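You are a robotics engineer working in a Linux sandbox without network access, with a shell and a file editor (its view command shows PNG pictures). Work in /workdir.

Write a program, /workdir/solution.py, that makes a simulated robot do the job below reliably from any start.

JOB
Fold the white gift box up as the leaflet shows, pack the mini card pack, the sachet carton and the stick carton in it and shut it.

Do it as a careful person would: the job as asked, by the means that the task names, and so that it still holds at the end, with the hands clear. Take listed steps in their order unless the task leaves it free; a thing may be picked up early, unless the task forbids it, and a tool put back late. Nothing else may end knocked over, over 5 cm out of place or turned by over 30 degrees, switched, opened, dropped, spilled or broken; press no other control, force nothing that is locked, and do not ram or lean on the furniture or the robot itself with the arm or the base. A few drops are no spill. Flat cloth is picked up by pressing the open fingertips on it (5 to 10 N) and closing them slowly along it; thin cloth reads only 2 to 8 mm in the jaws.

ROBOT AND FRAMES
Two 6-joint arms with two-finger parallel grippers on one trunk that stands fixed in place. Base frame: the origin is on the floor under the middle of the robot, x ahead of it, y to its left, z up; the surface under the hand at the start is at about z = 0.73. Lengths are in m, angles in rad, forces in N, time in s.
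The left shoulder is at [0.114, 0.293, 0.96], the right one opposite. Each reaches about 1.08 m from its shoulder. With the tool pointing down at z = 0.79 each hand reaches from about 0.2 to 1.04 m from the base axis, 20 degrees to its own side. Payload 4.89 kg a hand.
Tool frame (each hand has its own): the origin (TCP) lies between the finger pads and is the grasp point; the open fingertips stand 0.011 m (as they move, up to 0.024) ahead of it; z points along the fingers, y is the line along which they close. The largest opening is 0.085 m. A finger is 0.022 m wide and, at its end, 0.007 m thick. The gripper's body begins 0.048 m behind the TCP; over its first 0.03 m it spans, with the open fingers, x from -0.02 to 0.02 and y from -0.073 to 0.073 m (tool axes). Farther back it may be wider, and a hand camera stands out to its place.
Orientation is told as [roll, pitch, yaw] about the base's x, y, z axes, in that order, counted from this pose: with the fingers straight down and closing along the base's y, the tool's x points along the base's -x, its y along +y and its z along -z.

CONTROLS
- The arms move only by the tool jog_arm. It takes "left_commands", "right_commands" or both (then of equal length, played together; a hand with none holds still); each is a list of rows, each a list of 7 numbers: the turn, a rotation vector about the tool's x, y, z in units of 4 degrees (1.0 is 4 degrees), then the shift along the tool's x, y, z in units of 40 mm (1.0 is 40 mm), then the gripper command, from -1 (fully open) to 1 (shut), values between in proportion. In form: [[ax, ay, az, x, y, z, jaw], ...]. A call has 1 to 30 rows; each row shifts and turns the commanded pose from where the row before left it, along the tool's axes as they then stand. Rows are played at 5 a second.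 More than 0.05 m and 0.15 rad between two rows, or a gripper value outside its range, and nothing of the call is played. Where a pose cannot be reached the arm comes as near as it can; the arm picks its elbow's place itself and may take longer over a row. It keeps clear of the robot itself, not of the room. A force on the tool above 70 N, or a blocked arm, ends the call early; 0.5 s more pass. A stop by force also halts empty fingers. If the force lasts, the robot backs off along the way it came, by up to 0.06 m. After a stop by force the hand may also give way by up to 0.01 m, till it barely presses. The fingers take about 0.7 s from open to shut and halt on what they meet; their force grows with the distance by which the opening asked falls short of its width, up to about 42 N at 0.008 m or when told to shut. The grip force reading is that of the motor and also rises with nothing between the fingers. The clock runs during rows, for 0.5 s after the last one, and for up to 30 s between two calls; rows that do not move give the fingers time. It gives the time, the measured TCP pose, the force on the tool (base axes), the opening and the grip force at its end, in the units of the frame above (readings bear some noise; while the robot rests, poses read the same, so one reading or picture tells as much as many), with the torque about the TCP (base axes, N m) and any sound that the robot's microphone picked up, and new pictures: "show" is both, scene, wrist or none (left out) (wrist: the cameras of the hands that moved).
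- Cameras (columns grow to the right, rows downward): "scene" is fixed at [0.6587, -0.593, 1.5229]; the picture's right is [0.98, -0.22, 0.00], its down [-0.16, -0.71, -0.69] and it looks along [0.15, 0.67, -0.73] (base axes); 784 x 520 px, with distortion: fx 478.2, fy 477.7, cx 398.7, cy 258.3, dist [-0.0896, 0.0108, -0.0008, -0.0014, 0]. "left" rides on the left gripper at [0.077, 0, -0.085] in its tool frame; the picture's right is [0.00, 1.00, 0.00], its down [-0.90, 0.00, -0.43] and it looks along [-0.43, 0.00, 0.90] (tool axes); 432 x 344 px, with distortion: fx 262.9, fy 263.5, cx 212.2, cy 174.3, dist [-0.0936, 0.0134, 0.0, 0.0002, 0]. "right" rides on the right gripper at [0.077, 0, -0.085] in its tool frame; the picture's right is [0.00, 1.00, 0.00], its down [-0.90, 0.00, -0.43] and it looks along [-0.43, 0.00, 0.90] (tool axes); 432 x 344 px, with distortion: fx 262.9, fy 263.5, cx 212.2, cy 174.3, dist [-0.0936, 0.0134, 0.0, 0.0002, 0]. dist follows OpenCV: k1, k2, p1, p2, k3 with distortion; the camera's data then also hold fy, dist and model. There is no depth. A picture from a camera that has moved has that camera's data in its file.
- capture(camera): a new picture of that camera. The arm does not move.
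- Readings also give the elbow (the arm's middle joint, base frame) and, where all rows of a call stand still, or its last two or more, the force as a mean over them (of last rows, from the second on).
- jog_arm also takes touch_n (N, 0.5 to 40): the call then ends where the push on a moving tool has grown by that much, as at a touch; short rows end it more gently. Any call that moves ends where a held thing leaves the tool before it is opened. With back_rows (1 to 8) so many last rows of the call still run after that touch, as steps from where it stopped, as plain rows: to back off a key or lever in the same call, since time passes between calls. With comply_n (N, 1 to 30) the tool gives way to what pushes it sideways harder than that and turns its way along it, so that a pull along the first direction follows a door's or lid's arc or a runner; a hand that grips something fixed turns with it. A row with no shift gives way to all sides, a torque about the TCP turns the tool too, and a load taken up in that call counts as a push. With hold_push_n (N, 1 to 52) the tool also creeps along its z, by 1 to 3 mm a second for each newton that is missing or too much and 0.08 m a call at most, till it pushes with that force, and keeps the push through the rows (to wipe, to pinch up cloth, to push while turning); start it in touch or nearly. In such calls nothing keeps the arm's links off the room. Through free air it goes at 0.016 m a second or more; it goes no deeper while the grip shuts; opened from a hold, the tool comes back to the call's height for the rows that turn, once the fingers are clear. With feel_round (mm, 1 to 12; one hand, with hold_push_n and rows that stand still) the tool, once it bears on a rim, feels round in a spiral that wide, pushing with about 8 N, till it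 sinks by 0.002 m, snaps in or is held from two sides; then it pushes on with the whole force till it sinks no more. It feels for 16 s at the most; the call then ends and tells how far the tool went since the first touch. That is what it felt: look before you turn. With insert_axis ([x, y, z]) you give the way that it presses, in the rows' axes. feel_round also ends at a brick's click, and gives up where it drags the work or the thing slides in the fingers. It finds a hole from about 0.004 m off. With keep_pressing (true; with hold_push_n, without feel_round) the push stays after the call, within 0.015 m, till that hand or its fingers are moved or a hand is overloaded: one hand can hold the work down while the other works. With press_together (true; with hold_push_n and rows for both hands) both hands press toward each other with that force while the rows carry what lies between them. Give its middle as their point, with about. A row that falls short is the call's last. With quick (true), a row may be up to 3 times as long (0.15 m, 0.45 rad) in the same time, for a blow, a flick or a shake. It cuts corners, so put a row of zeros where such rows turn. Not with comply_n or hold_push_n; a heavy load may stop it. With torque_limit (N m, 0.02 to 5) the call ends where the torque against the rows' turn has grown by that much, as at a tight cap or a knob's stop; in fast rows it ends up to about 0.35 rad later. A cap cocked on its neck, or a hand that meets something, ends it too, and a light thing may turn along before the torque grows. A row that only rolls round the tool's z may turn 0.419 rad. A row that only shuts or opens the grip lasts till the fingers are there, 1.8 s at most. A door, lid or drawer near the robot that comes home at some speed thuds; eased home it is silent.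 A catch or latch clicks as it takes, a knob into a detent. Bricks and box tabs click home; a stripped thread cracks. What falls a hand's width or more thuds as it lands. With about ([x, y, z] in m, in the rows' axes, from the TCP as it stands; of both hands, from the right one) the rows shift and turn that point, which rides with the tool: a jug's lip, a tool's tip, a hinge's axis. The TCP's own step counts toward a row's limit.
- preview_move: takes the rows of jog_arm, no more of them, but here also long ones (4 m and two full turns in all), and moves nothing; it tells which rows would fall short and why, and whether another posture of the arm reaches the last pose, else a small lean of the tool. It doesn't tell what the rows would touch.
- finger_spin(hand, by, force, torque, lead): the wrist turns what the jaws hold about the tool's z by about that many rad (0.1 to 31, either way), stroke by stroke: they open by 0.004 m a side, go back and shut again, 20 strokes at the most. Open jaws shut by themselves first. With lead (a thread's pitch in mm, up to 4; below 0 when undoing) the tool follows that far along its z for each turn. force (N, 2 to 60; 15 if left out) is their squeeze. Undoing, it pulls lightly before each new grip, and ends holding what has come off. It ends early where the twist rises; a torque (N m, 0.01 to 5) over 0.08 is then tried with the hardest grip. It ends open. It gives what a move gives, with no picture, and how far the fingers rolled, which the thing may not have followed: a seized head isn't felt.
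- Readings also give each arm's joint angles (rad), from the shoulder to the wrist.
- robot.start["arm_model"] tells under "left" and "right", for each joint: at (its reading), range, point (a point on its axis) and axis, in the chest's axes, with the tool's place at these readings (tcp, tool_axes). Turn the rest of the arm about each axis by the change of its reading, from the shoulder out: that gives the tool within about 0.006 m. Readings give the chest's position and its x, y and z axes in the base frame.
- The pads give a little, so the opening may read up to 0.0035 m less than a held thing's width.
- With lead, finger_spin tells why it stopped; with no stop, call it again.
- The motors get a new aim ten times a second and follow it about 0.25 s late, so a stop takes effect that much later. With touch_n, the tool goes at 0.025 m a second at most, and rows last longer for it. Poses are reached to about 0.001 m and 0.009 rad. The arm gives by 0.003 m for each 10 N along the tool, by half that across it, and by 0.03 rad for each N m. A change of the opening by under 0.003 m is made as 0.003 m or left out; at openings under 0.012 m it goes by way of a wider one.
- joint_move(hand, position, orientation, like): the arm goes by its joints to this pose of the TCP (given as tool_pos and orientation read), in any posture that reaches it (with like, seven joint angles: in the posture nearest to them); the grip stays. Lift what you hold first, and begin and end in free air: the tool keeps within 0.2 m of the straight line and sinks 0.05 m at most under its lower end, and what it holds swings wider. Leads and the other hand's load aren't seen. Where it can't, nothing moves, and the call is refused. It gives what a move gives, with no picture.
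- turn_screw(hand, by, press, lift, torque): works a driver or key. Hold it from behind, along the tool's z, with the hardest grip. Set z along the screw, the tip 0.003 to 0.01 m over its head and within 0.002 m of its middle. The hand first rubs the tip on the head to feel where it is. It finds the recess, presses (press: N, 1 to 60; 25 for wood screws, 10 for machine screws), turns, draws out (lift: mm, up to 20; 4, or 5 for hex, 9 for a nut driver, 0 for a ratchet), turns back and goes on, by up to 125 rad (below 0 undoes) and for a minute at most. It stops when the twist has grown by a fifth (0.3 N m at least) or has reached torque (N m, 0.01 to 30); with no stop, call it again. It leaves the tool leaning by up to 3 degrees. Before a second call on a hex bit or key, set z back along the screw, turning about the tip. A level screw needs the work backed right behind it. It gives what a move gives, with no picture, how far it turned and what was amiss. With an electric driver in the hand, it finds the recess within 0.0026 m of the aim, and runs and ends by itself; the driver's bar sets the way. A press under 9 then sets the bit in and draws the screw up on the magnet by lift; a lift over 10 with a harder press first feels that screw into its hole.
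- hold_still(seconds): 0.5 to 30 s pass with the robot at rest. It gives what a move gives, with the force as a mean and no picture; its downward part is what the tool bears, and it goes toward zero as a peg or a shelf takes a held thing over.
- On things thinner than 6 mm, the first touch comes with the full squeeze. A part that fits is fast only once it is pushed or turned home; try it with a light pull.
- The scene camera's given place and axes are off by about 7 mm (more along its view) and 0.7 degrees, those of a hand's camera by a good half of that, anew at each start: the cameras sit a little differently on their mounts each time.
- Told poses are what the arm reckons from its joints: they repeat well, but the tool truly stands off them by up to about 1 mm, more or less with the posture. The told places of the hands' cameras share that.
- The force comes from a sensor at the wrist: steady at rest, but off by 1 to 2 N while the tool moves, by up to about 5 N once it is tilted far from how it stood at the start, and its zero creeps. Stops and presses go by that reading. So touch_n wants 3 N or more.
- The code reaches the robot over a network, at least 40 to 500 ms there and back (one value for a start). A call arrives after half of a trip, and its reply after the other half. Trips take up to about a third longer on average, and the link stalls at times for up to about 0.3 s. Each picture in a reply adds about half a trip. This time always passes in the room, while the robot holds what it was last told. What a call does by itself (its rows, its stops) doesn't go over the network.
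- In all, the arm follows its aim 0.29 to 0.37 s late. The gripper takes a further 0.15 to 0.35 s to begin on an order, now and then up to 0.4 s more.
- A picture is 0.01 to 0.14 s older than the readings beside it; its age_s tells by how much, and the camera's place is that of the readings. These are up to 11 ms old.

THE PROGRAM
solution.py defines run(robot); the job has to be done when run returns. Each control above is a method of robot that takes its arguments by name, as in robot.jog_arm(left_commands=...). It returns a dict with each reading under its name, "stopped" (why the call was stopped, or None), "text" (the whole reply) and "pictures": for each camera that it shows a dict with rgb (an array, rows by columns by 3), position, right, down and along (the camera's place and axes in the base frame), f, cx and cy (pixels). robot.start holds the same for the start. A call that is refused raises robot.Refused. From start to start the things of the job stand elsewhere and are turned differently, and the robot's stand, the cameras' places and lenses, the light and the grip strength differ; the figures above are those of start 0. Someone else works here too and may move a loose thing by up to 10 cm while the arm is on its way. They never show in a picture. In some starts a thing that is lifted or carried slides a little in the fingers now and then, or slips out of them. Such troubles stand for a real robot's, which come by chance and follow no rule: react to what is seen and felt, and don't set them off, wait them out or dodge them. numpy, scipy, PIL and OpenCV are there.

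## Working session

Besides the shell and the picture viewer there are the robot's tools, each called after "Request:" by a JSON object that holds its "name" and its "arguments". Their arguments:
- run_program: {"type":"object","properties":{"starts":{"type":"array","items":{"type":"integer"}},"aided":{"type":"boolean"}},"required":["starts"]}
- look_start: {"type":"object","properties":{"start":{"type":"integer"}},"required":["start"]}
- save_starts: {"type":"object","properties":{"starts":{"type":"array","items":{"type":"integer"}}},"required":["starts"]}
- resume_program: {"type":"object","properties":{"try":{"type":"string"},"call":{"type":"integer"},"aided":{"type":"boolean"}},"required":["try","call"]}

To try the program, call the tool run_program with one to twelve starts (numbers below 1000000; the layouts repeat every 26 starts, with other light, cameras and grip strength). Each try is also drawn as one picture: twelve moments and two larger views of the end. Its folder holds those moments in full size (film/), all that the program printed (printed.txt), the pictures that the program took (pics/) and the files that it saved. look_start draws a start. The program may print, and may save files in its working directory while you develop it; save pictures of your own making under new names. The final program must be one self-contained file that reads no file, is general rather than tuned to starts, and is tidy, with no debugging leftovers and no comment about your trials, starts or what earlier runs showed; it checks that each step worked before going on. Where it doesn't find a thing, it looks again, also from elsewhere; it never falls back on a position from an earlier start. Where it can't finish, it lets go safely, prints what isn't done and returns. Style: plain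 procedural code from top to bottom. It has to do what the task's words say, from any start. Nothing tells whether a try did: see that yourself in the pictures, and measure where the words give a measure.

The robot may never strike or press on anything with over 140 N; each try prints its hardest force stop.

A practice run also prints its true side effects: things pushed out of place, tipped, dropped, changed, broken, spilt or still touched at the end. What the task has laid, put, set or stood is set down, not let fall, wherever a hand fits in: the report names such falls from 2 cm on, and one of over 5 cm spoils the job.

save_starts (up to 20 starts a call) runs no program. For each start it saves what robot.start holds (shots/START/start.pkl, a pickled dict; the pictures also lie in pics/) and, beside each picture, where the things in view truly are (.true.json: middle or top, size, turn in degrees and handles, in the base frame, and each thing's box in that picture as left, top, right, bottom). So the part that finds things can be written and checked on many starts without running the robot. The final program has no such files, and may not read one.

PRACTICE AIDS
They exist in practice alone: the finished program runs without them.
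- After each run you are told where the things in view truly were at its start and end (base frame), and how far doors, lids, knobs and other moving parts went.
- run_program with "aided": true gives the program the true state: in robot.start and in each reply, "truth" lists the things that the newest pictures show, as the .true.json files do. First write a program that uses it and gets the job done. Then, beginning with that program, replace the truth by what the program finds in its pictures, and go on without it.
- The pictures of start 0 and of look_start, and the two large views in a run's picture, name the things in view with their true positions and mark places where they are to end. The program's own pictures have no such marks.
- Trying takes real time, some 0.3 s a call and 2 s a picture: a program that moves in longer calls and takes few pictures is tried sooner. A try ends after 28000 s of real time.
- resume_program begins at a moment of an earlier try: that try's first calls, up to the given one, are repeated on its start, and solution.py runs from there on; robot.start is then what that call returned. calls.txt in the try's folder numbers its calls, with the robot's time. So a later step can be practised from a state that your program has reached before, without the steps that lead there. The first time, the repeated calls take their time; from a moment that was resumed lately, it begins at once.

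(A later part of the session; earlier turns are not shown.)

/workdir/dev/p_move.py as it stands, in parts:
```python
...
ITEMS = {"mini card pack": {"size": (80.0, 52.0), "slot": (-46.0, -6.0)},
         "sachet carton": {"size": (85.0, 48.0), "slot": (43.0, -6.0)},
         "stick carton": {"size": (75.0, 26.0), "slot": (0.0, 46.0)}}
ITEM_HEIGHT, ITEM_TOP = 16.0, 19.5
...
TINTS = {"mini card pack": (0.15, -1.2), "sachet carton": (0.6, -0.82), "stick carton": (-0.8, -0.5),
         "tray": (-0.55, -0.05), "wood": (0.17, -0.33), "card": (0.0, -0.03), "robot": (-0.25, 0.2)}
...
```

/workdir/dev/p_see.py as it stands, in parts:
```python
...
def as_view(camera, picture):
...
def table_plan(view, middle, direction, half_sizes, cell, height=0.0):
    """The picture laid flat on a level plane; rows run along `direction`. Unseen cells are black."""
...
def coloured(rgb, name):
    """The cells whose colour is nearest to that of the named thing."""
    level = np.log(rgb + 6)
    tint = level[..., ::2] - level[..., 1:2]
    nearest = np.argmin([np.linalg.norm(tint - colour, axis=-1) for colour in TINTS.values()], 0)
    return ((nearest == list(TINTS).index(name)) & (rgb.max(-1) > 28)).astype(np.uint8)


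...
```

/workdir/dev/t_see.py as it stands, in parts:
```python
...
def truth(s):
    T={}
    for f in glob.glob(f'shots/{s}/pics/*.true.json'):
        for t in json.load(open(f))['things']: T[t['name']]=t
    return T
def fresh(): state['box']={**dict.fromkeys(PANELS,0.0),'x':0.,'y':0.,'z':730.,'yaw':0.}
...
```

```bash
cd /workdir; cat dev/p_lid.py; cat dev/harness.py; cat dev/mk; cat dev/last
```

```text
# ---------------------------------------------------------------- the lid

def make_room_for_lid():
    park("left")
    unpin("right")
    _, rightward = table_side()
    place_box(state["station"] - 112 * rightward, state["table"][0] + 180)


def fold_flap():
    travel("right", [rise("right"), at((-15, 350, 130), attitude(0))])
    pin("left", 25, 178, leaning_left(36, -50))
    fold_from_table("right", np.array([-10, FLAP_Y, HALF]), Y, FLAP, attitude(0, -90, 2), 138)


def fold_far_wing():
    fold_from_table("right", np.array([-WING_X, 228, HALF]), -X, WING, attitude(90, 0, 2), 166)
    travel("right", [rise("right")])
    unpin("left")
    park("left")
    locate()


def fold_near_wing():
    pin("right", -40, 205, attitude(90, 150, 8))
    fold_from_below("left", np.array([WING_X, 222, HALF]), X, WING, attitude(-62, -62, 46), 170)
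    travel("left", [rise("left")])
    unpin("right")


def raise_lid():
    """Tilt the back wall up from below, so that a finger can later get behind the lid."""
    pin("right", -20, 20, attitude(175, 180, 6), 28)
    axes = attitude(-48, -48, 48)
    hinge = np.array([83, WALL_Y, HALF])
    points = []
    for angle in np.radians(np.arange(0, 65, 4)):
        radial, ahead = np.cos(angle) * Y + np.sin(angle) * Z, np.cos(angle) * Z - np.sin(angle) * Y
        points.append(hinge + 112 * radial - (HALF + 13 * np.cos(angle) + 7 * np.sin(angle) + bulge(axes, ahead)) * ahead)
    go_over("left", points[0] + (48, 0, -8), axes, height=90)
    move("left", [at(points[0] - 8 * Z, axes)] + [at(point, axes) for point in points])
    wait(3)
    note("lid", "left")
    move("left", [at(point, axes) for point in points[:3:-3]] + [at(points[3] + 50 * X, axes)])
    note("lid", "left")
    park("left")
    unpin("right")
    travel("right", [rise("right", 230)])
    locate()


def lid_frame(angle):
    """Directions along the lid and out of its top, with the lid tipped over from upright."""
    cos, sin = np.cos(np.radians(angle)), np.sin(np.radians(angle))
    return cos * Z - sin * Y, cos * Y + sin * Z


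def fork(angle, radius=60.0, pitch=None):
    """Open right hand with one finger on the lid and, unless a pitch is given, the other behind the back wall."""
    radial, normal = lid_frame(angle)
    front = np.array([45, WALL_Y, WALL + HALF]) + radius * radial + HALF * normal
    if pitch is None:
        pitch = np.degrees(np.arccos((WALL_Y + HALF - front[1]) / FORK))
    rear = turn(X, -pitch) @ Y
    return at(front + rear * FORK / 2 + normal * max(0.0, 6.5 * rear @ normal), attitude(0, 90, pitch), FORK)


def on_flap(angle, slope, reach, axes):
    """Left fingertip on the flap, which hangs `slope` degrees inward of plumb, `reach` from its crease."""
    hang, outside = turn(X, slope) @ -Z, turn(X, slope) @ -Y
    crease = np.array([45, WALL_Y, WALL + HALF]) + (FLAP_Y - LID_Y) * lid_frame(angle)[0]
    corner = -11 * axes[:, 0] + 6.5 * np.sign(axes[1, 1]) * axes[:, 1]
    return at(crease + reach * hang + HALF * outside - corner, axes)


FORK = 70.0


def tip_lid_over():
    axes = attitude(0, 90, 25)
    rising = flap_path(np.array([45, WALL_Y, HALF]), Y, FLAP_Y + HALF - WALL_Y, axes, np.arange(14.0, 90.0, 4.0), 22.0)
    rear = turn(X, -25) @ Y * FORK / 2
    rising = [at(fingertips(waypoint) + rear, axes, FORK) for waypoint in rising]
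    go_over("right", fingertips(rising[0]) + 28 * Y, axes, FORK, height=230)
    pin("left", 70, -74, attitude(-40, -40, 45), 18, WALL + 2 * HALF)
    move("right", rising, rest=1)
    note("lift", "right")
    move("right", [fork(angle, 128, 25) for angle in np.arange(0, 51, 5)], rest=1)
    note("over", "right")
    move("right", [fork(50, 60, 37)], step=10)
    move("right", [fork(50)], step=3, rest=1)
    note("fork", "right")


def tuck_flap():
    axes = attitude(-40, -40, 45)
    unpin("left")
    move("left", [shifted("left", -35 * Y), on_flap(62, -68, 36, axes)], rest=1)
    settle("left")
    move("right", [fork(angle) for angle in (54, 58, 62, 67)], rest=1)
    note("fork", "right")
    move("left", [on_flap(62, slope, 36, axes) for slope in np.arange(-55, -7, 6)], rest=1)
    note("flap", "left")
    note("flap", "right", None)
    for angle, slope, reach in ((66, -5, 35), (69, -3, 33), (72, -2, 28), (75, -4, 21)):
        move("right", [fork(angle + 6)], rest=1)
        move("left", [on_flap(angle, slope, reach, axes)], rest=1)
        note("tuck", "left")
        note("tuck", "right", None)
    move("left", [shifted("left", (0, -25, 3)), shifted("left", (40, -45, 40))], step=10, rest=1)
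    note("off", "left")
    for angle in (86, 91, 95, 98):
        move("right", [fork(angle)], step=2, rest=1)
        note("down", "right")
    wait(5)
    move("right", [shifted("right", (0, 8, 15))], step=4, rest=1)
    note("free", "right")
    travel("right", [rise("right", 190)])
    wait(10)
    note("free", "right")
# ---- DEV
import pickle,traceback
np.set_printoptions(precision=1,suppress=True,linewidth=200)
LOG=open('log.txt','w')
def log(*a): print(*a,file=LOG,flush=True)
REF={'':(0,0),'right side':(130.6,0),'left side':(-130.6,0),'lid':(0,216.3),'back wall':(0,110.8),'front wall':(0,-110.7),'lid flap':(0,317.3),'inner wall':(0,-174.9),'right lid wing':(119.5,219.7),'left lid wing':(-119.5,219.7)}
def things(r):
    t=r.get('truth') or []
    if isinstance(t,dict): t=t['things']
    return {x['name'].replace('white gift box','').strip():x for x in t}
def angles(r): return ' '.join(''.join(w[0] for w in k.split())+':%.0f'%v['now'] for k,v in things(r).items() if 'now' in v and abs(v['now'])>0.9)
def truth_pose(r):
    T=things(r); A=[];B=[]
    if '' not in T: return None
    for k,v in REF.items():
        if k in T and abs(T[k].get('now',0))<1 and T[k]['centre'][2]<0.7325: A.append(v);B.append(T[k]['centre'][:2])
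    if len(A)<2: return np.r_[np.array(T['']['centre'][:2])*1000,730],T['']['yaw']
    A=np.array(A,float);B=np.array(B)*1000
    yaw=np.degrees(np.angle(np.sum(((B-B.mean(0))@[1,1j])*np.conj((A-A.mean(0))@[1,1j]))))
    return np.r_[B.mean(0)-turn(Z,yaw)[:2,:2]@A.mean(0),730],yaw
def peek():
    h=state['robot']; return h.jog_arm(left_commands=[[0]*6+[float(np.clip(1-state['left_gap']/42.5,-1,1))]],right_commands=[[0]*6+[float(np.clip(1-state['right_gap']/42.5,-1,1))]],show='both')
def truth_locate():
    r=state['robot'].capture(camera='scene'); p=truth_pose(r); a=angles(r)
    if p is None or VERB>1:
        r=state['robot'].capture(camera='right'); p=truth_pose(r) or p; a+=' | '+angles(r)
    if p is None: log('no truth'); return
    log('  loc',to_box(p[0])[:2] if 'yaw' in state else p[0],'%.1f'%wrap(p[1]-state.get('yaw',0)),a)
    state['origin'],state['yaw']=p
def note(tag,hand,cam='scene'):
    r=state['reply']; e=(measured(hand)[0]-state[hand][0])@box_axes()
    snd=[l[:60] for l in r['text'].split('\n') if 'sound' in l or 'heard' in l]
    a=''
    if cam and VERB:
        q=state['robot'].capture(camera=hand if VERB==1 and cam=='scene' else cam); a=angles(q)
    log(f"{tag} {hand[0]} t{r['time']:.0f}",tip(hand),'e',e,'F',force(hand),'w%.1f'%opening(hand),a,*snd)
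_move=move
def move(hand,waypoints,*a,**k):
    ok=_move(hand,waypoints,*a,**k); r=state['reply']
    snd=[l[:80] for l in r['text'].split('\n') if 'sound' in l or 'heard' in l]
    if snd: log('   ',*snd)
    if not ok: log('   stop',hand[0],tip(hand),'F',force(hand),r['stopped'][:110])
    return ok
EDGES={24:(0,575),1:(-45,622),0:(0,580),20:(-45,615),22:(-45,640)}
def dev_survey():
    truth_locate(); k=min(EDGES,key=lambda s:np.linalg.norm(np.array(POS[s])-state['origin'][:2])); state['table']=EDGES[k]
    inward,rightward=table_side(); s=state['origin']@rightward
    state['station']=inward*(state['table'][1]+65)+rightward*(120 if state['table'][0]==0 else max(-150,s-35))+730*Z
POS={24:(792,102),1:(554,-578),0:(771,45),20:(515,-587),22:(756,-331)}
if 'locate' not in globals(): locate=truth_locate
if 'survey' not in globals(): survey=dev_survey
def run(robot):
    state.update(pickle.loads(SAVED) if SAVED else {}); state['robot']=robot; state['reply']=robot.start
    if not SAVED:
        for h in('left','right'): settle(h); state[h+'_gap']=85.
    try:
        for s in STAGES:
            log('==',s,'t%.0f'%state['reply']['time']); globals()[s]()
            r=state['reply']
            pickle.dump((r['time'],{k:v for k,v in state.items() if k not in('robot','reply')}),open(s+'.pkl','wb'))
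    except Exception as e:
        log('FAIL',repr(e),[f'{f.name}:{f.lineno}' for f in traceback.extract_tb(e.__traceback__)][1:])
        for h in('left','right'): log(h,tip(h),'e',(measured(h)[0]-state[h][0])@box_axes(),'F',force(h),'q',np.degrees(state['reply'][h+'_joint angles']).round())
        log(state['reply']['text'][:200].split('\n')[0]); log(angles(peek()))
#!/usr/bin/env python
"dev/mk stage1,stage2 [run_no after_stage] [v=N]"
import sys,glob,pickle,os
os.chdir('/workdir')
a=[x for x in sys.argv[1:] if '=' not in x]; o=dict(x.split('=') for x in sys.argv[1:] if '=' in x)
parts=[p for p in('move','see','fold','pack','lid') if os.path.exists(f'dev/p_{p}.py') and p not in o.get('skip','')]
s='\n'.join(open(f'dev/p_{p}.py').read() for p in parts); saved=None
if len(a)>1:
    d=glob.glob(f'runs/{int(a[1]):03d}_*')[0]; t,st=pickle.load(open(f'{d}/{a[2]}.pkl','rb')); saved=pickle.dumps(st)
    c=[l.split() for l in open(d+'/calls.txt')]; n=min(c,key=lambda l:(round(abs(float(l[1])-t),1),l[3]=='capture'))
    print('resume',os.path.basename(d),n)
s+=f"\nVERB={o.get('v',1)}\nSAVED={saved!r}\nSTAGES={a[0].split(',')!r}\n"+open('dev/harness.py').read()
if os.path.exists('dev/extra.py'): s+=open('dev/extra.py').read()
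open('solution.py','w').write(s); compile(s,'s','exec')
cd /workdir; d=$(ls -d runs/* | tail -1); cat $d/log.txt | sed 's/  */ /g; s/\[ /[/g; s/ \]/]/g' | cut -c1-${1:-170}
```

```bash
cd /workdir; cat dev/t_item.py dev/t_see.py dev/mock.py dev/util.py dev/items.py; ls runs | tail -5; ls shots/0 shots/0/pics
```

```text
exec(open('dev/t_see.py').read().split("if __name__")[0])
N=[]
def note(t,h,x): N.append(x)
for s in range(26):
    d=pickle.load(open(f'shots/{s}/start.pkl','rb')); T=truth(s); o=f'{s}'
    for cam in('scene','left'):
        fresh(); v=as_view(cam,d['pictures'][cam]); o+=' |'
        for n in ITEMS:
            N.clear(); c=np.array(T[n]['centre'])*1000; r=find_item(v,n,np.r_[np.array(T['white gift box']['centre'][:2])*1000,0],600)
            o+=f" {(r[0]-c)[:2].round().astype(int)}{wrap(r[1]-T[n]['yaw'],180):.0f} r{N[-1][1]:.1f}" if r else f" none{[round(x[1],1) for x in N]}"
    print(o)
import pickle,json,glob,time,sys
exec(open('dev/p_move.py').read()); exec(open('dev/p_see.py').read())
np.set_printoptions(precision=1,suppress=True,linewidth=200)
def truth(s):
    T={}
    for f in glob.glob(f'shots/{s}/pics/*.true.json'):
        for t in json.load(open(f))['things']: T[t['name']]=t
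    return T
def fresh(): state['box']={**dict.fromkeys(PANELS,0.0),'x':0.,'y':0.,'z':730.,'yaw':0.}
def draw(view,model,k=2):
    im=cv2.resize(view['rgb'].astype(np.uint8)[:,:,::-1],None,fx=k,fy=k,interpolation=cv2.INTER_CUBIC)
    n,s,p,nr,o,c=find_edges(view,model,3.)
    for q,oo,cc in zip(p,o,c): cv2.circle(im,tuple(((q+.5)*k-.5).round().astype(int)),1,(0,200,0) if cc>.5 and abs(oo)<1.5 else (0,0,255),-1)
    return im
if __name__=='__main__':
  for s in range(26):
    d=pickle.load(open(f'shots/{s}/start.pkl','rb')); b=truth(s)['white gift box']; o=f'{s}'
    for cam in('scene','right'):
        fresh(); v=as_view(cam,d['pictures'][cam]); t=time.time()
        m=search_box(v,np.array([700.,-150,0]),650,np.arange(0,360,5.)); t1=time.time()-t
        e0=np.array([m['x']-1000*b['centre'][0],m['y']-1000*b['centre'][1],wrap(m['yaw']-b['yaw'])])
        m=fit([v],m,{'x':20,'y':20,'yaw':5})
        e=np.array([m['x']-1000*b['centre'][0],m['y']-1000*b['centre'][1],wrap(m['yaw']-b['yaw'])]); g,n=agreement(v,m)
        o+=f' | {cam} {e0} {e} {g:.0f}/{n} {t1:.1f} {time.time()-t-t1:.1f}s'
    print(o)
"dev/mock.py stages  : kinematic dry run; prints per stage worst stretch L (max 817), |q6|, clearance"
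import sys,os,pickle; sys.path.insert(0,'/workdir/dev'); os.chdir('/workdir')
from kin import *
import kin
CASES={'S':((792,102),179,(0,575)),'S+':((800,60),198,(0,600)),'S-':((750,40),161,(0,560)),'T1':((554,-578),133,(-45,622)),'T20':((515,-587),153,(-45,612)),'T-':((570,-570),117,(-45,640)),'T22':((756,-331),134,(-45,610))}
class F:
    def __matmul__(s,o): return 10.
    def __getitem__(s,i): return 20.
    __array_ufunc__=None
class Robot:
    def __init__(s,turned):
        d=pickle.load(open(f'shots/{1 if turned else 24}/start.pkl','rb')); s.q={h:np.delete(d[h+'_joint angles'],2) for h in('left','right')}
        s.P={h:fk(h,s.q[h]) for h in s.q}; s.w={h:0.085 for h in s.q}; s.t=0; s.reset(); s.start=s.rep()
    def reset(s): s.m={'Ll':0,'Lr':0,'q6':0,'lim':9,'c':(9,''),'own':(9,''),'z':(9,''),'dq':0}
    def rep(s):
        r={'stopped':None,'text':'','time':s.t}
        for h,(p,R) in s.P.items():
            r.update({h+'_tool_pos':p,h+'_orientation':Rot.from_matrix(R@np.diag([-1.,1,-1])).as_euler('xyz'),h+'_force':np.zeros(3),h+'_grip_width':s.w[h],h+'_joint angles':np.insert(s.q[h],2,0)})
        return r
    def jog_arm(s,left_commands=None,right_commands=None,**k):
        C={h:c for h,c in(('left',left_commands),('right',right_commands)) if c}; n=max(map(len,C.values())); assert n<=30; m=s.m
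        for i in range(n):
            for h,c in C.items():
                r=np.array(c[i]); p,R=s.P[h]; assert np.linalg.norm(r[3:6])*.04<=.05 and np.linalg.norm(r[:3])*np.radians(4)<=.15,r
                s.P[h]=p+R@r[3:6]*.04,R@Rot.from_rotvec(r[:3]*4,degrees=True).as_matrix(); s.w[h]=(1-r[6])*.0425
                q,L=ik(h,*s.P[h],s.q[h]); m['dq']=max(m['dq'],abs(q-s.q[h]).max()); s.q[h]=q; m['L'+h[0]]=max(m['L'+h[0]],L); m['q6']=max(m['q6'],abs(q[5]))
                m['lim']=min(m['lim'],(q-LO)[:5].min(),(HI-q)[:5].min(),q[4],np.pi-q[4]); m['own']=min(m['own'],own(h,q,s.w[h]))
                for nm,(a,b,rr) in caps(h,q,s.w[h]).items():
                    if nm in('fing','upper'): continue
                    for e in(a,b):
                        fl=0.73 if e[:2]@s.inw>s.edge-rr else 0.80 if e[0]<0.19+rr else 0
                        m['z']=min(m['z'],(e[2]-rr-fl,h[0]+nm))
            m['c']=min(m['c'],clear(s.q['left'],s.q['right'],s.w['left'],s.w['right']))
        s.t+=n*.2+.8; return s.rep()
    def hold_still(s,seconds): return s.rep()
def dry(stages,only=None):
    res={}
    for name,(p,yaw,tab) in CASES.items():
        if only and name not in only: continue
        g={}
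        for part in('move','see','fold','pack','lid'):
            if os.path.exists(f'dev/p_{part}.py'): exec(open(f'dev/p_{part}.py').read(),g)
        st=g['state']; rb=Robot(tab[0]!=0); rb.inw=g['unit'](tab[0])[:2]; rb.edge=tab[1]/1000
        st.update(robot=rb,reply=rb.start,origin=np.r_[p,730.],yaw=yaw,table=tab)
        for h in('left','right'): g['settle'](h); st[h+'_gap']=85.
        inw,rw=g['table_side'](); st['station']=inw*(tab[1]+65)+rw*(120 if tab[0]==0 else max(-150,st['origin']@rw-35))+[0,0,730]
        def locate(*a,**k):
            if cur[0]=='drag_to_edge': st['origin']=st['station']+35*inw
        cur=['']; g.update(locate=locate,note=lambda*a,**k:None,force=lambda h:F(),print=lambda*a:None)
        if os.path.exists('dev/mock_extra.py'): exec(open('dev/mock_extra.py').read(),g)
        for s in stages:
            cur[0]=s; rb.reset(); t=rb.t; g[s](); m=rb.m
            f=lambda v,lim:f"{v[0]*1000:.0f}{v[1]}" if v[0]<lim else ''
            res.setdefault(s,[]).append(f"{name} {m['Ll']*1000:.0f}/{m['Lr']*1000:.0f} "+' '.join(x for x in[f"q6={np.degrees(m['q6']):.0f}" if m['q6']>2.9 else '',f"lim{np.degrees(m['lim']):.0f}" if m['lim']<.2 else '',f"dq{np.degrees(m['dq']):.0f}" if m['dq']>.35 else '',f(m['c'],.05),f(m['own'],.04),f(m['z'],.02)] if x))
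        res.setdefault('time',[]).append('%.0f'%rb.t)
    for s,v in res.items(): print(s,' | '.join(v))
if __name__=='__main__': dry(sys.argv[1].split(','),sys.argv[2].split(',') if len(sys.argv)>2 else None)
import json,pickle,cv2,numpy as np
np.set_printoptions(precision=4,suppress=True,linewidth=200)
def loadpic(base):
    base=base.replace('.png','')
    c=json.load(open(base+'.json'))
    c={k:(np.array(v) if isinstance(v,list) else v) for k,v in c.items()}
    c['rgb']=cv2.imread(base+'.png')[:,:,::-1].copy()
    return c
def K(c): return np.array([[c['f'],0,c['cx']],[0,c['fy'],c['cy']],[0,0,1.]])
def rays(c,px):
    u=cv2.undistortPointsIter(np.array(px,float).reshape(-1,1,2),K(c),np.array(c['dist'],float),None,None,(3,30,1e-9)).reshape(-1,2)
    return u[:,:1]*c['right']+u[:,1:]*c['down']+c['along']
def onplane(c,px,z):
    d=rays(c,px); t=(z-c['position'][2])/d[:,2]
    return c['position']+d*t[:,None]
def project(c,P):
    P=np.asarray(P,float)-c['position']
    z=P@c['along']; x=P@c['right']/z; y=P@c['down']/z
    k1,k2,p1,p2,k3=c['dist']; r=x*x+y*y; s=1+r*(k1+r*(k2+r*k3))
    return np.stack([c['f']*(x*s+2*p1*x*y+p2*(r+2*x*x))+c['cx'],c['fy']*(y*s+p1*(r+2*y*y)+2*p2*x*y)+c['cy']],-1)
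def ortho(c,o,ex,ey,w,h,res):
    u,v=np.meshgrid(np.arange(w)*res,np.arange(h)*res)
    P=np.array(o)+u[...,None]*np.array(ex)+v[...,None]*np.array(ey)
    m=project(c,P).astype(np.float32)
    return cv2.remap(c['rgb'],m[...,0],m[...,1],cv2.INTER_CUBIC)
import json,glob,numpy as np
B={'l':np.array([60,420.]),'r':np.array([60,-420.])}
for s in range(26):
    T={}
    for f in glob.glob(f'shots/{s}/pics/*.true.json'):
        for t in json.load(open(f))['things']: T[t['name']]=t
    b=T['white gift box']; o=f"{s} box {np.array(b['centre'][:2])*1000} {b['yaw']:.0f} |"
    for n in('mini card pack','sachet carton','stick carton'):
        t=T[n]; c=np.array(t['centre'][:2])*1000; h=min(B,key=lambda h:np.linalg.norm(c-B[h])); d=B[h]-c
        off=(np.degrees(np.arctan2(d[1],d[0]))-t['yaw']+90)%180-90
        o+=f" {n[:3]} {c[0]:.0f},{c[1]:.0f} y{t['yaw']:.0f} {h}{np.linalg.norm(d):.0f} off{off:.0f} |"
    print(o)
032_start1
033_start1
034_start1
035_start1
036_start1
shots/0:
pics
start.pkl

shots/0/pics:
000_left.json
000_left.png
000_left.true.json
000_right.json
000_right.png
000_right.true.json
000_scene.json
000_scene.png
000_scene.true.json
```

View /workdir/start0/pics/000_scene.png

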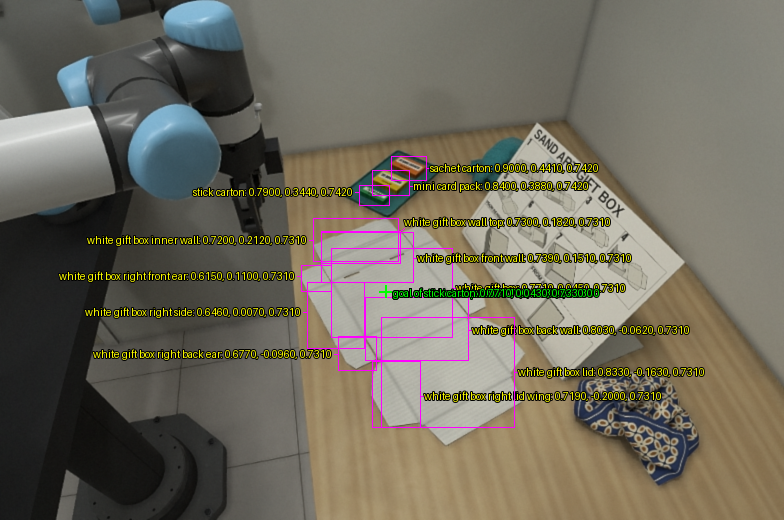

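```bash
cd /workdir; cat > dev/t_mask.py <<'E'
exec(open('dev/t_see.py').read().split("if __name__")[0])
rows=[]
for s in map(int,sys.argv[1].split(',')):
    d=pickle.load(open(f'shots/{s}/start.pkl','rb')); T=truth(s); row=[]
    for cam in('scene','left'):
        fresh(); v=as_view(cam,d['pictures'][cam])
        c=np.mean([T[n]['centre'] for n in ITEMS],0)*1000
        rgb,points=table_plan(v,c,0,(130,130),1.0,ITEM_TOP)
        m=np.zeros(rgb.shape,np.uint8)
        for n,col in zip(TINTS,[(255,255,0),(255,100,0),(0,255,0),(0,90,90),(90,60,30),(200,200,200),(0,0,255)]): m[coloured(rgb,n)>0]=col
        row+=[np.clip(rgb*1.3,0,255).astype(np.uint8),m]
    rows.append(np.hstack(row))
cv2.imwrite('dev/m1.png',np.vstack(rows)[:,:,::-1])
E
python dev/t_mask.py 0,5,7,20; python dev/t_item.py | cut -c1-170 | head -26
```

```text
0 | none[np.float64(7.2)] none[np.float64(9.0)] [13 13]5 r2.8 | none[np.float64(4.0)] none[np.float64(8.8)] [2 0]-3 r2.4
1 | [12 15]-0 r2.1 [11 15]-1 r2.6 [13 15]1 r0.6 | none[] none[] none[]
2 | [2 1]1 r1.2 none[np.float64(13.0)] [3 1]-0 r0.5 | none[np.float64(20.1)] none[] none[np.float64(13.3)]
3 | none[np.float64(13.6)] none[] [  8 -17]-0 r1.3 | none[] none[] none[np.float64(9.9)]
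4 | [-11  -2]-4 r2.6 none[np.float64(3.1)] [-10  -2]-1 r0.8 | none[] none[] none[]
5 | [7 7]1 r2.4 none[np.float64(12.8)] [8 6]-1 r0.8 | [ 5 -4]1 r2.0 none[] [ 4 -2]3 r2.3
6 | [17 -4]0 r1.3 [15 -5]-1 r1.7 [17 -5]0 r0.5 | [15  0]-1 r1.7 [14 -2]-2 r2.4 [16  1]0 r0.6
7 | [ 10 -23]2 r2.8 none[np.float64(3.7)] [ 11 -21]0 r1.3 | none[np.float64(11.1)] none[np.float64(11.6)] [ 2 -5]0 r0.5
8 | [8 9]-1 r2.2 [8 8]-0 r2.9 [ 7 10]0 r0.9 | none[np.float64(3.8)] none[np.float64(14.8), np.float64(16.4)] [-10  -7]1 r2.1
9 | [ 4 -6]0 r2.2 none[np.float64(3.0)] [ 5 -7]-1 r1.1 | none[np.float64(8.5)] none[] [6 4]-0 r1.0
10 | [-23  14]3 r2.7 none[np.float64(3.3)] [-23  15]3 r1.1 | none[np.float64(15.0), np.float64(16.2)] none[np.float64(14.1), np.float64(14.6)] [-6 -1]1 r1.8
11 | none[np.float64(11.3)] [8 9]0 r2.1 [8 8]-3 r2.6 | [-2 -6]-1 r2.0 [-2 -4]-0 r2.8 [-4 -7]-0 r0.8
12 | none[np.float64(12.3), np.float64(14.5)] none[np.float64(12.3)] [-10  -9]1 r0.9 | none[np.float64(16.5), np.float64(18.6)] none[np.float64(15.9), np.float64(18.2)] n
13 | [1 9]0 r1.7 [1 7]-1 r2.5 [1 9]1 r0.7 | none[np.float64(15.4), np.float64(16.9)] none[np.float64(14.3), np.float64(15.4)] [ 1 -3]-0 r1.7
14 | [-16  18]-0 r1.7 none[np.float64(10.8), np.float64(13.7)] [-17  19]-1 r0.7 | [-10   2]0 r2.7 none[np.float64(3.7)] [-10   2]1 r0.8
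15 | none[np.float64(10.9)] none[np.float64(10.4)] [15 -9]0 r0.8 | none[np.float64(13.9)] none[np.float64(15.6)] none[np.float64(5.6)]
16 | [9 1]-2 r2.1 none[np.float64(11.3)] [9 1]-1 r0.9 | none[np.float64(12.9), np.float64(13.3)] [-1 -5]-2 r1.8 [ 0 -6]-1 r1.0
17 | [ 3 14]-1 r1.0 [ 2 15]1 r1.8 [ 3 14]0 r0.6 | [-1  2]0 r2.1 [-1  4]1 r2.6 [-2  4]-3 r2.8
18 | none[np.float64(12.7), np.float64(14.3)] [3 5]-0 r1.8 [5 6]-0 r0.7 | [ 4 -4]-1 r2.3 [ 3 -4]-0 r2.9 [ 2 -5]0 r1.0
19 | [-8 -6]0 r2.0 [-7 -6]2 r2.7 [-7 -7]-1 r0.7 | none[np.float64(3.8)] none[np.float64(4.2)] [ 0 -3]-1 r1.7
20 | [-14   5]0 r1.9 none[np.float64(3.1)] [-15   4]-0 r0.9 | none[] none[np.float64(14.6)] none[]
21 | [-12  -1]2 r2.6 none[np.float64(3.2)] [-14  -1]2 r0.9 | [ 1 -4]1 r2.2 [ 1 -4]2 r3.0 [ 0 -4]0 r0.9
22 | none[] none[np.float64(13.2)] none[] | none[np.float64(10.4)] none[np.float64(8.5)] none[]
23 | [-1 11]-1 r2.2 none[np.float64(11.7)] [-1 12]-1 r0.8 | [-1 -3]-1 r2.9 none[np.float64(9.6)] [ 0 -3]-2 r1.2
24 | [4 2]1 r1.8 [5 2]0 r2.2 [3 2]-1 r0.7 | none[np.float64(3.5)] none[np.float64(4.6)] [ 3 -3]-2 r1.2
25 | none[np.float64(20.3)] none[np.float64(6.6), np.float64(38.0), np.float64(18.6)] none[] | none[np.float64(13.6), np.float64(13.9)] [ 3 -8]1 r2.0 [ 7 -7]-0 r0.7
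```

View /workdir/dev/m1.png

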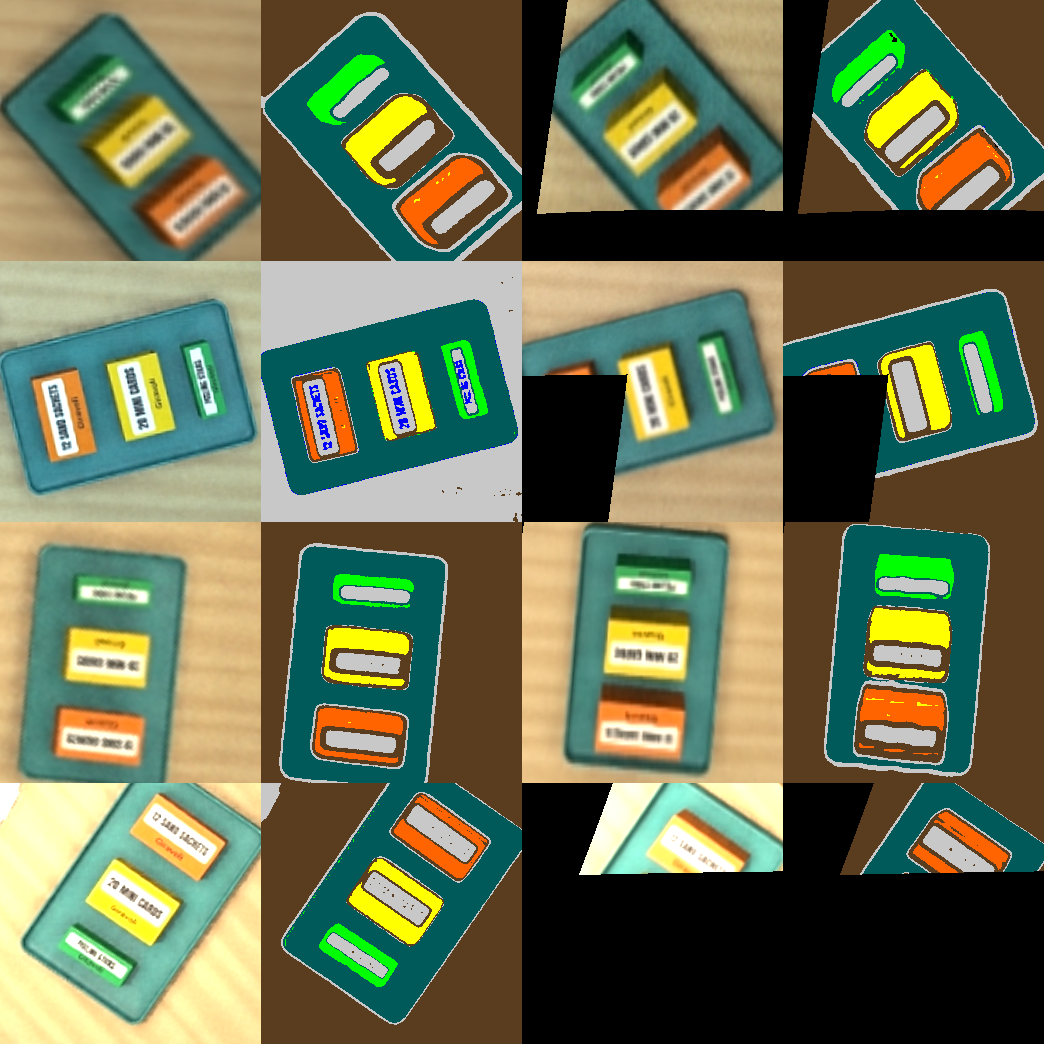

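```bash
cd /workdir; python dev/items.py; cat dev/kin.py | head -60
```

```text
0 box [771.  45.] -163 | min 840,388 y-49 l781 off47 | sac 900,441 y-50 l840 off51 | sti 790,344 y-48 l734 off42 |
1 box [ 554. -578.] 133 | min 801,-339 y2 r745 off4 | sac 798,-259 y1 r755 off11 | sti 803,-406 y3 r743 off-2 |
2 box [ 661. -377.] 136 | min 944,-113 y99 r936 off-80 | sac 865,-126 y98 r857 off-78 | sti 1010,-102 y100 r1002 off-81 |
3 box [ 695. -421.] 134 | min 890,-117 y130 r884 off70 | sac 829,-168 y129 r809 off69 | sti 941,-74 y131 r947 off70 |
4 box [ 686. -357.] 148 | min 950,-117 y-86 r940 off-75 | sac 1030,-112 y-87 r1018 off-75 | sti 883,-121 y-85 r876 off-75 |
5 box [778.  -5.] 180 | min 794,345 y-166 l738 off-20 | sac 814,267 y-167 l769 off-24 | sti 777,410 y-165 l717 off-16 |
6 box [748.  12.] 178 | min 887,376 y139 l828 off38 | sac 835,316 y138 l782 off34 | sti 931,427 y140 l871 off40 |
7 box [803.  65.] 163 | min 844,438 y-95 l784 off-84 | sac 924,431 y-96 l864 off-83 | sti 777,443 y-94 l717 off-84 |
8 box [782.  43.] -157 | min 863,374 y106 l804 off71 | sac 786,352 y105 l729 off70 | sti 928,391 y107 l868 off71 |
9 box [ 656. -390.] 139 | min 929,-84 y153 r932 off48 | sac 893,-155 y152 r874 off46 | sti 960,-24 y154 r983 off50 |
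10 box [779.  53.] 165 | min 906,329 y78 l851 off-84 | sac 828,345 y77 l772 off-83 | sti 972,315 y79 l918 off-86 |
11 box [754.  51.] -166 | min 754,411 y-29 l694 off28 | sac 793,481 y-30 l736 off35 | sti 722,352 y-28 l665 off22 |
12 box [806.  21.] 167 | min 891,336 y94 l835 off80 | sac 812,330 y93 l757 off80 | sti 958,341 y95 l901 off80 |
13 box [786.  74.] 170 | min 856,401 y92 l796 off87 | sac 776,398 y91 l716 off87 | sti 923,404 y93 l863 off86 |
14 box [734. 149.] -169 | min 688,512 y-163 l635 off-9 | sac 711,435 y-164 l651 off-15 | sti 669,576 y-162 l629 off-4 |
15 box [769.  62.] 168 | min 879,327 y-105 l824 off-81 | sac 956,305 y-106 l903 off-81 | sti 815,344 y-104 l759 off-82 |
16 box [779. 104.] 165 | min 727,496 y94 l671 off-87 | sac 647,491 y93 l591 off-86 | sti 794,500 y95 l738 off-89 |
17 box [796.  40.] -173 | min 813,372 y15 l755 off-19 | sac 792,449 y14 l733 off-12 | sti 831,307 y16 l779 off-24 |
18 box [812.  48.] 159 | min 806,445 y151 l746 off31 | sac 768,376 y150 l709 off26 | sti 839,504 y152 l784 off34 |
19 box [780.  64.] 176 | min 841,441 y130 l781 off52 | sac 779,390 y129 l720 off49 | sti 892,484 y131 l834 off53 |
20 box [ 515. -587.] 153 | min 755,-301 y55 r705 off-45 | sac 689,-255 y54 r650 off-39 | sti 810,-339 y56 r754 off-50 |
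21 box [792.  -5.] -176 | min 787,353 y149 l730 off26 | sac 746,284 y148 l699 off21 | sti 821,410 y150 l761 off29 |
22 box [ 756. -331.] 134 | min 932,-37 y-39 r952 off63 | sac 983,25 y-40 l1004 off17 | sti 890,-88 y-38 r894 off60 |
23 box [801.  -4.] 156 | min 818,390 y169 l759 off9 | sac 802,311 y168 l750 off4 | sti 831,455 y170 l772 off13 |
24 box [792. 102.] 179 | min 895,460 y160 l836 off23 | sac 867,385 y159 l808 off19 | sti 919,523 y161 l865 off26 |
25 box [771.  -3.] -176 | min 832,352 y89 l775 off86 | sac 752,354 y88 l695 off87 | sti 899,350 y90 l842 off85 |
import numpy as np
from scipy.spatial.transform import Rotation as Rot
LO=np.array([-2.967,-1.658,0.035,-1.152,-2.967,-3.054]); HI=np.array([2.967,1.955,2.862,4.765,2.967,3.054])
M=np.diag([1.,-1,1])
def Rz(a): c,s=np.cos(a),np.sin(a); return np.array([[c,-s,0],[s,c,0],[0,0,1.]])
def Ry(a): c,s=np.cos(a),np.sin(a); return np.array([[c,0,s],[0,1,0],[-s,0,c]])
def Rx(a): c,s=np.cos(a),np.sin(a); return np.array([[1.,0,0],[0,c,-s],[0,s,c]])
B=np.array([0.06,-0.42,0.96])
def chain(q):
    "right arm"
    A=Rz(q[0]); y=A[:,1]
    el=B+A@Ry(q[1])@[0,0,0.425]; w1=el+A@Ry(q[1]+q[2])@[0,0,0.392]+0.007*y
    w2=w1+0.127*y; C=A@Ry(q[1]+q[2]-q[3]); w3=w2+0.1*C[:,0]
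    R=C@Rx(np.pi/2-q[4])@Rz(-q[5])@np.diag([-1.,1,-1])
    return y,el,w1,w2,w3,R
def fk(h,q):
    *_,w3,R=chain(q); p=w3+0.242*R[:,2]
    return (p,R) if h=='right' else (M@p,M@R@M)
def ik(h,p,R,q0=None):
    "returns joints, elbow stretch (max .817)"
    if h=='left': p,R=M@p,M@R@M
    w3=p-0.242*R[:,2]; d=w3-B; rho=np.hypot(d[0],d[1])
    q1=np.arctan2(d[1],d[0])-np.arcsin(min(1,0.134/rho)); A=Rz(q1)
    z=A.T@R[:,2]; q5=np.arccos(np.clip(z[1],-1,1))
    pit=np.arctan2(-z[0],-z[2]); C=A@Ry(pit)
    T=(C@Rx(np.pi/2-q5)).T@R@np.diag([-1.,1,-1]); q6=-np.arctan2(T[1,0],T[0,0])
    w=A.T@(w3-0.1*C[:,0]-B); L=np.hypot(w[0],w[2])
    q3=np.arccos(np.clip((L*L-0.425**2-0.392**2)/(2*0.425*0.392),-1,1))
    q2=np.arctan2(w[0],w[2])-np.arctan2(0.392*np.sin(q3),0.425+0.392*np.cos(q3))
    q4=(q2+q3-pit+1.3)%(2*np.pi)-1.3
    q=np.array([q1,q2,q3,q4,q5,q6])
    if q0 is not None: q[5]=q0[5]+(q6-q0[5]+np.pi)%(2*np.pi)-np.pi
    return q,L
def caps(h,q,w=0.):
    y,el,w1,w2,w3,R=chain(q); x,yy,z=R.T; p=w3+0.242*z; a=(w3-w2)/0.1; s=0.025+w*0.33
    c={'upper':(B+0.138*y,el+0.138*y,0.055),'elbow':(el+0.02*y,el+0.14*y,0.058),'fore':(el+0.007*y,w1,0.04),'w1':(w1-0.02*y,w1+0.12*y,0.04),
       'w2':(w2-0.01*a,w2+0.11*a,0.04),'w3':(w3-0.02*z,p-0.10*z,0.04),'cam':(p-0.10*z+0.04*x,p-0.10*z+0.085*x,0.022),'link':(p-0.06*z-s*yy,p-0.06*z+s*yy,0.02),'fing':(p-0.04*z,p+0.012*z,0.012+w*0.4)}
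    return c if h=='right' else {k:(M@a,M@b,r) for k,(a,b,r) in c.items()}
T=np.linspace(0,1,9)[:,None]
def segd(a,b):
    P=a[0]+T*(a[1]-a[0]); d=b[1]-b[0]; t=np.clip((P-b[0])@d/(d@d),0,1)
    return np.linalg.norm(P-b[0]-t[:,None]*d,axis=1).min()-a[2]-b[2]
def clear(ql,qr,wl=0,wr=0):
    a,b=caps('left',ql,wl),caps('right',qr,wr)
    return min((segd(a[i],b[j]),i+'-'+j) for i in a for j in b)
def own(h,q,w=0):
    c=caps(h,q,w)
    return min((segd(c[i],c[j]),i+'-'+j) for i in('cam','link','w3') for j in('upper','fore'))
if __name__=='__main__':
    import pickle
    np.set_printoptions(precision=3,suppress=True)
    for s in(24,1):
        d=pickle.load(open(f'shots/{s}/start.pkl','rb'))
        for h in('left','right'):
            q=np.delete(d[h+'_joint angles'],2); p,R=fk(h,q)
            print(p-d[h+'_tool_pos'],R.round(2).tolist(),ik(h,p,R)[0]-q)
```

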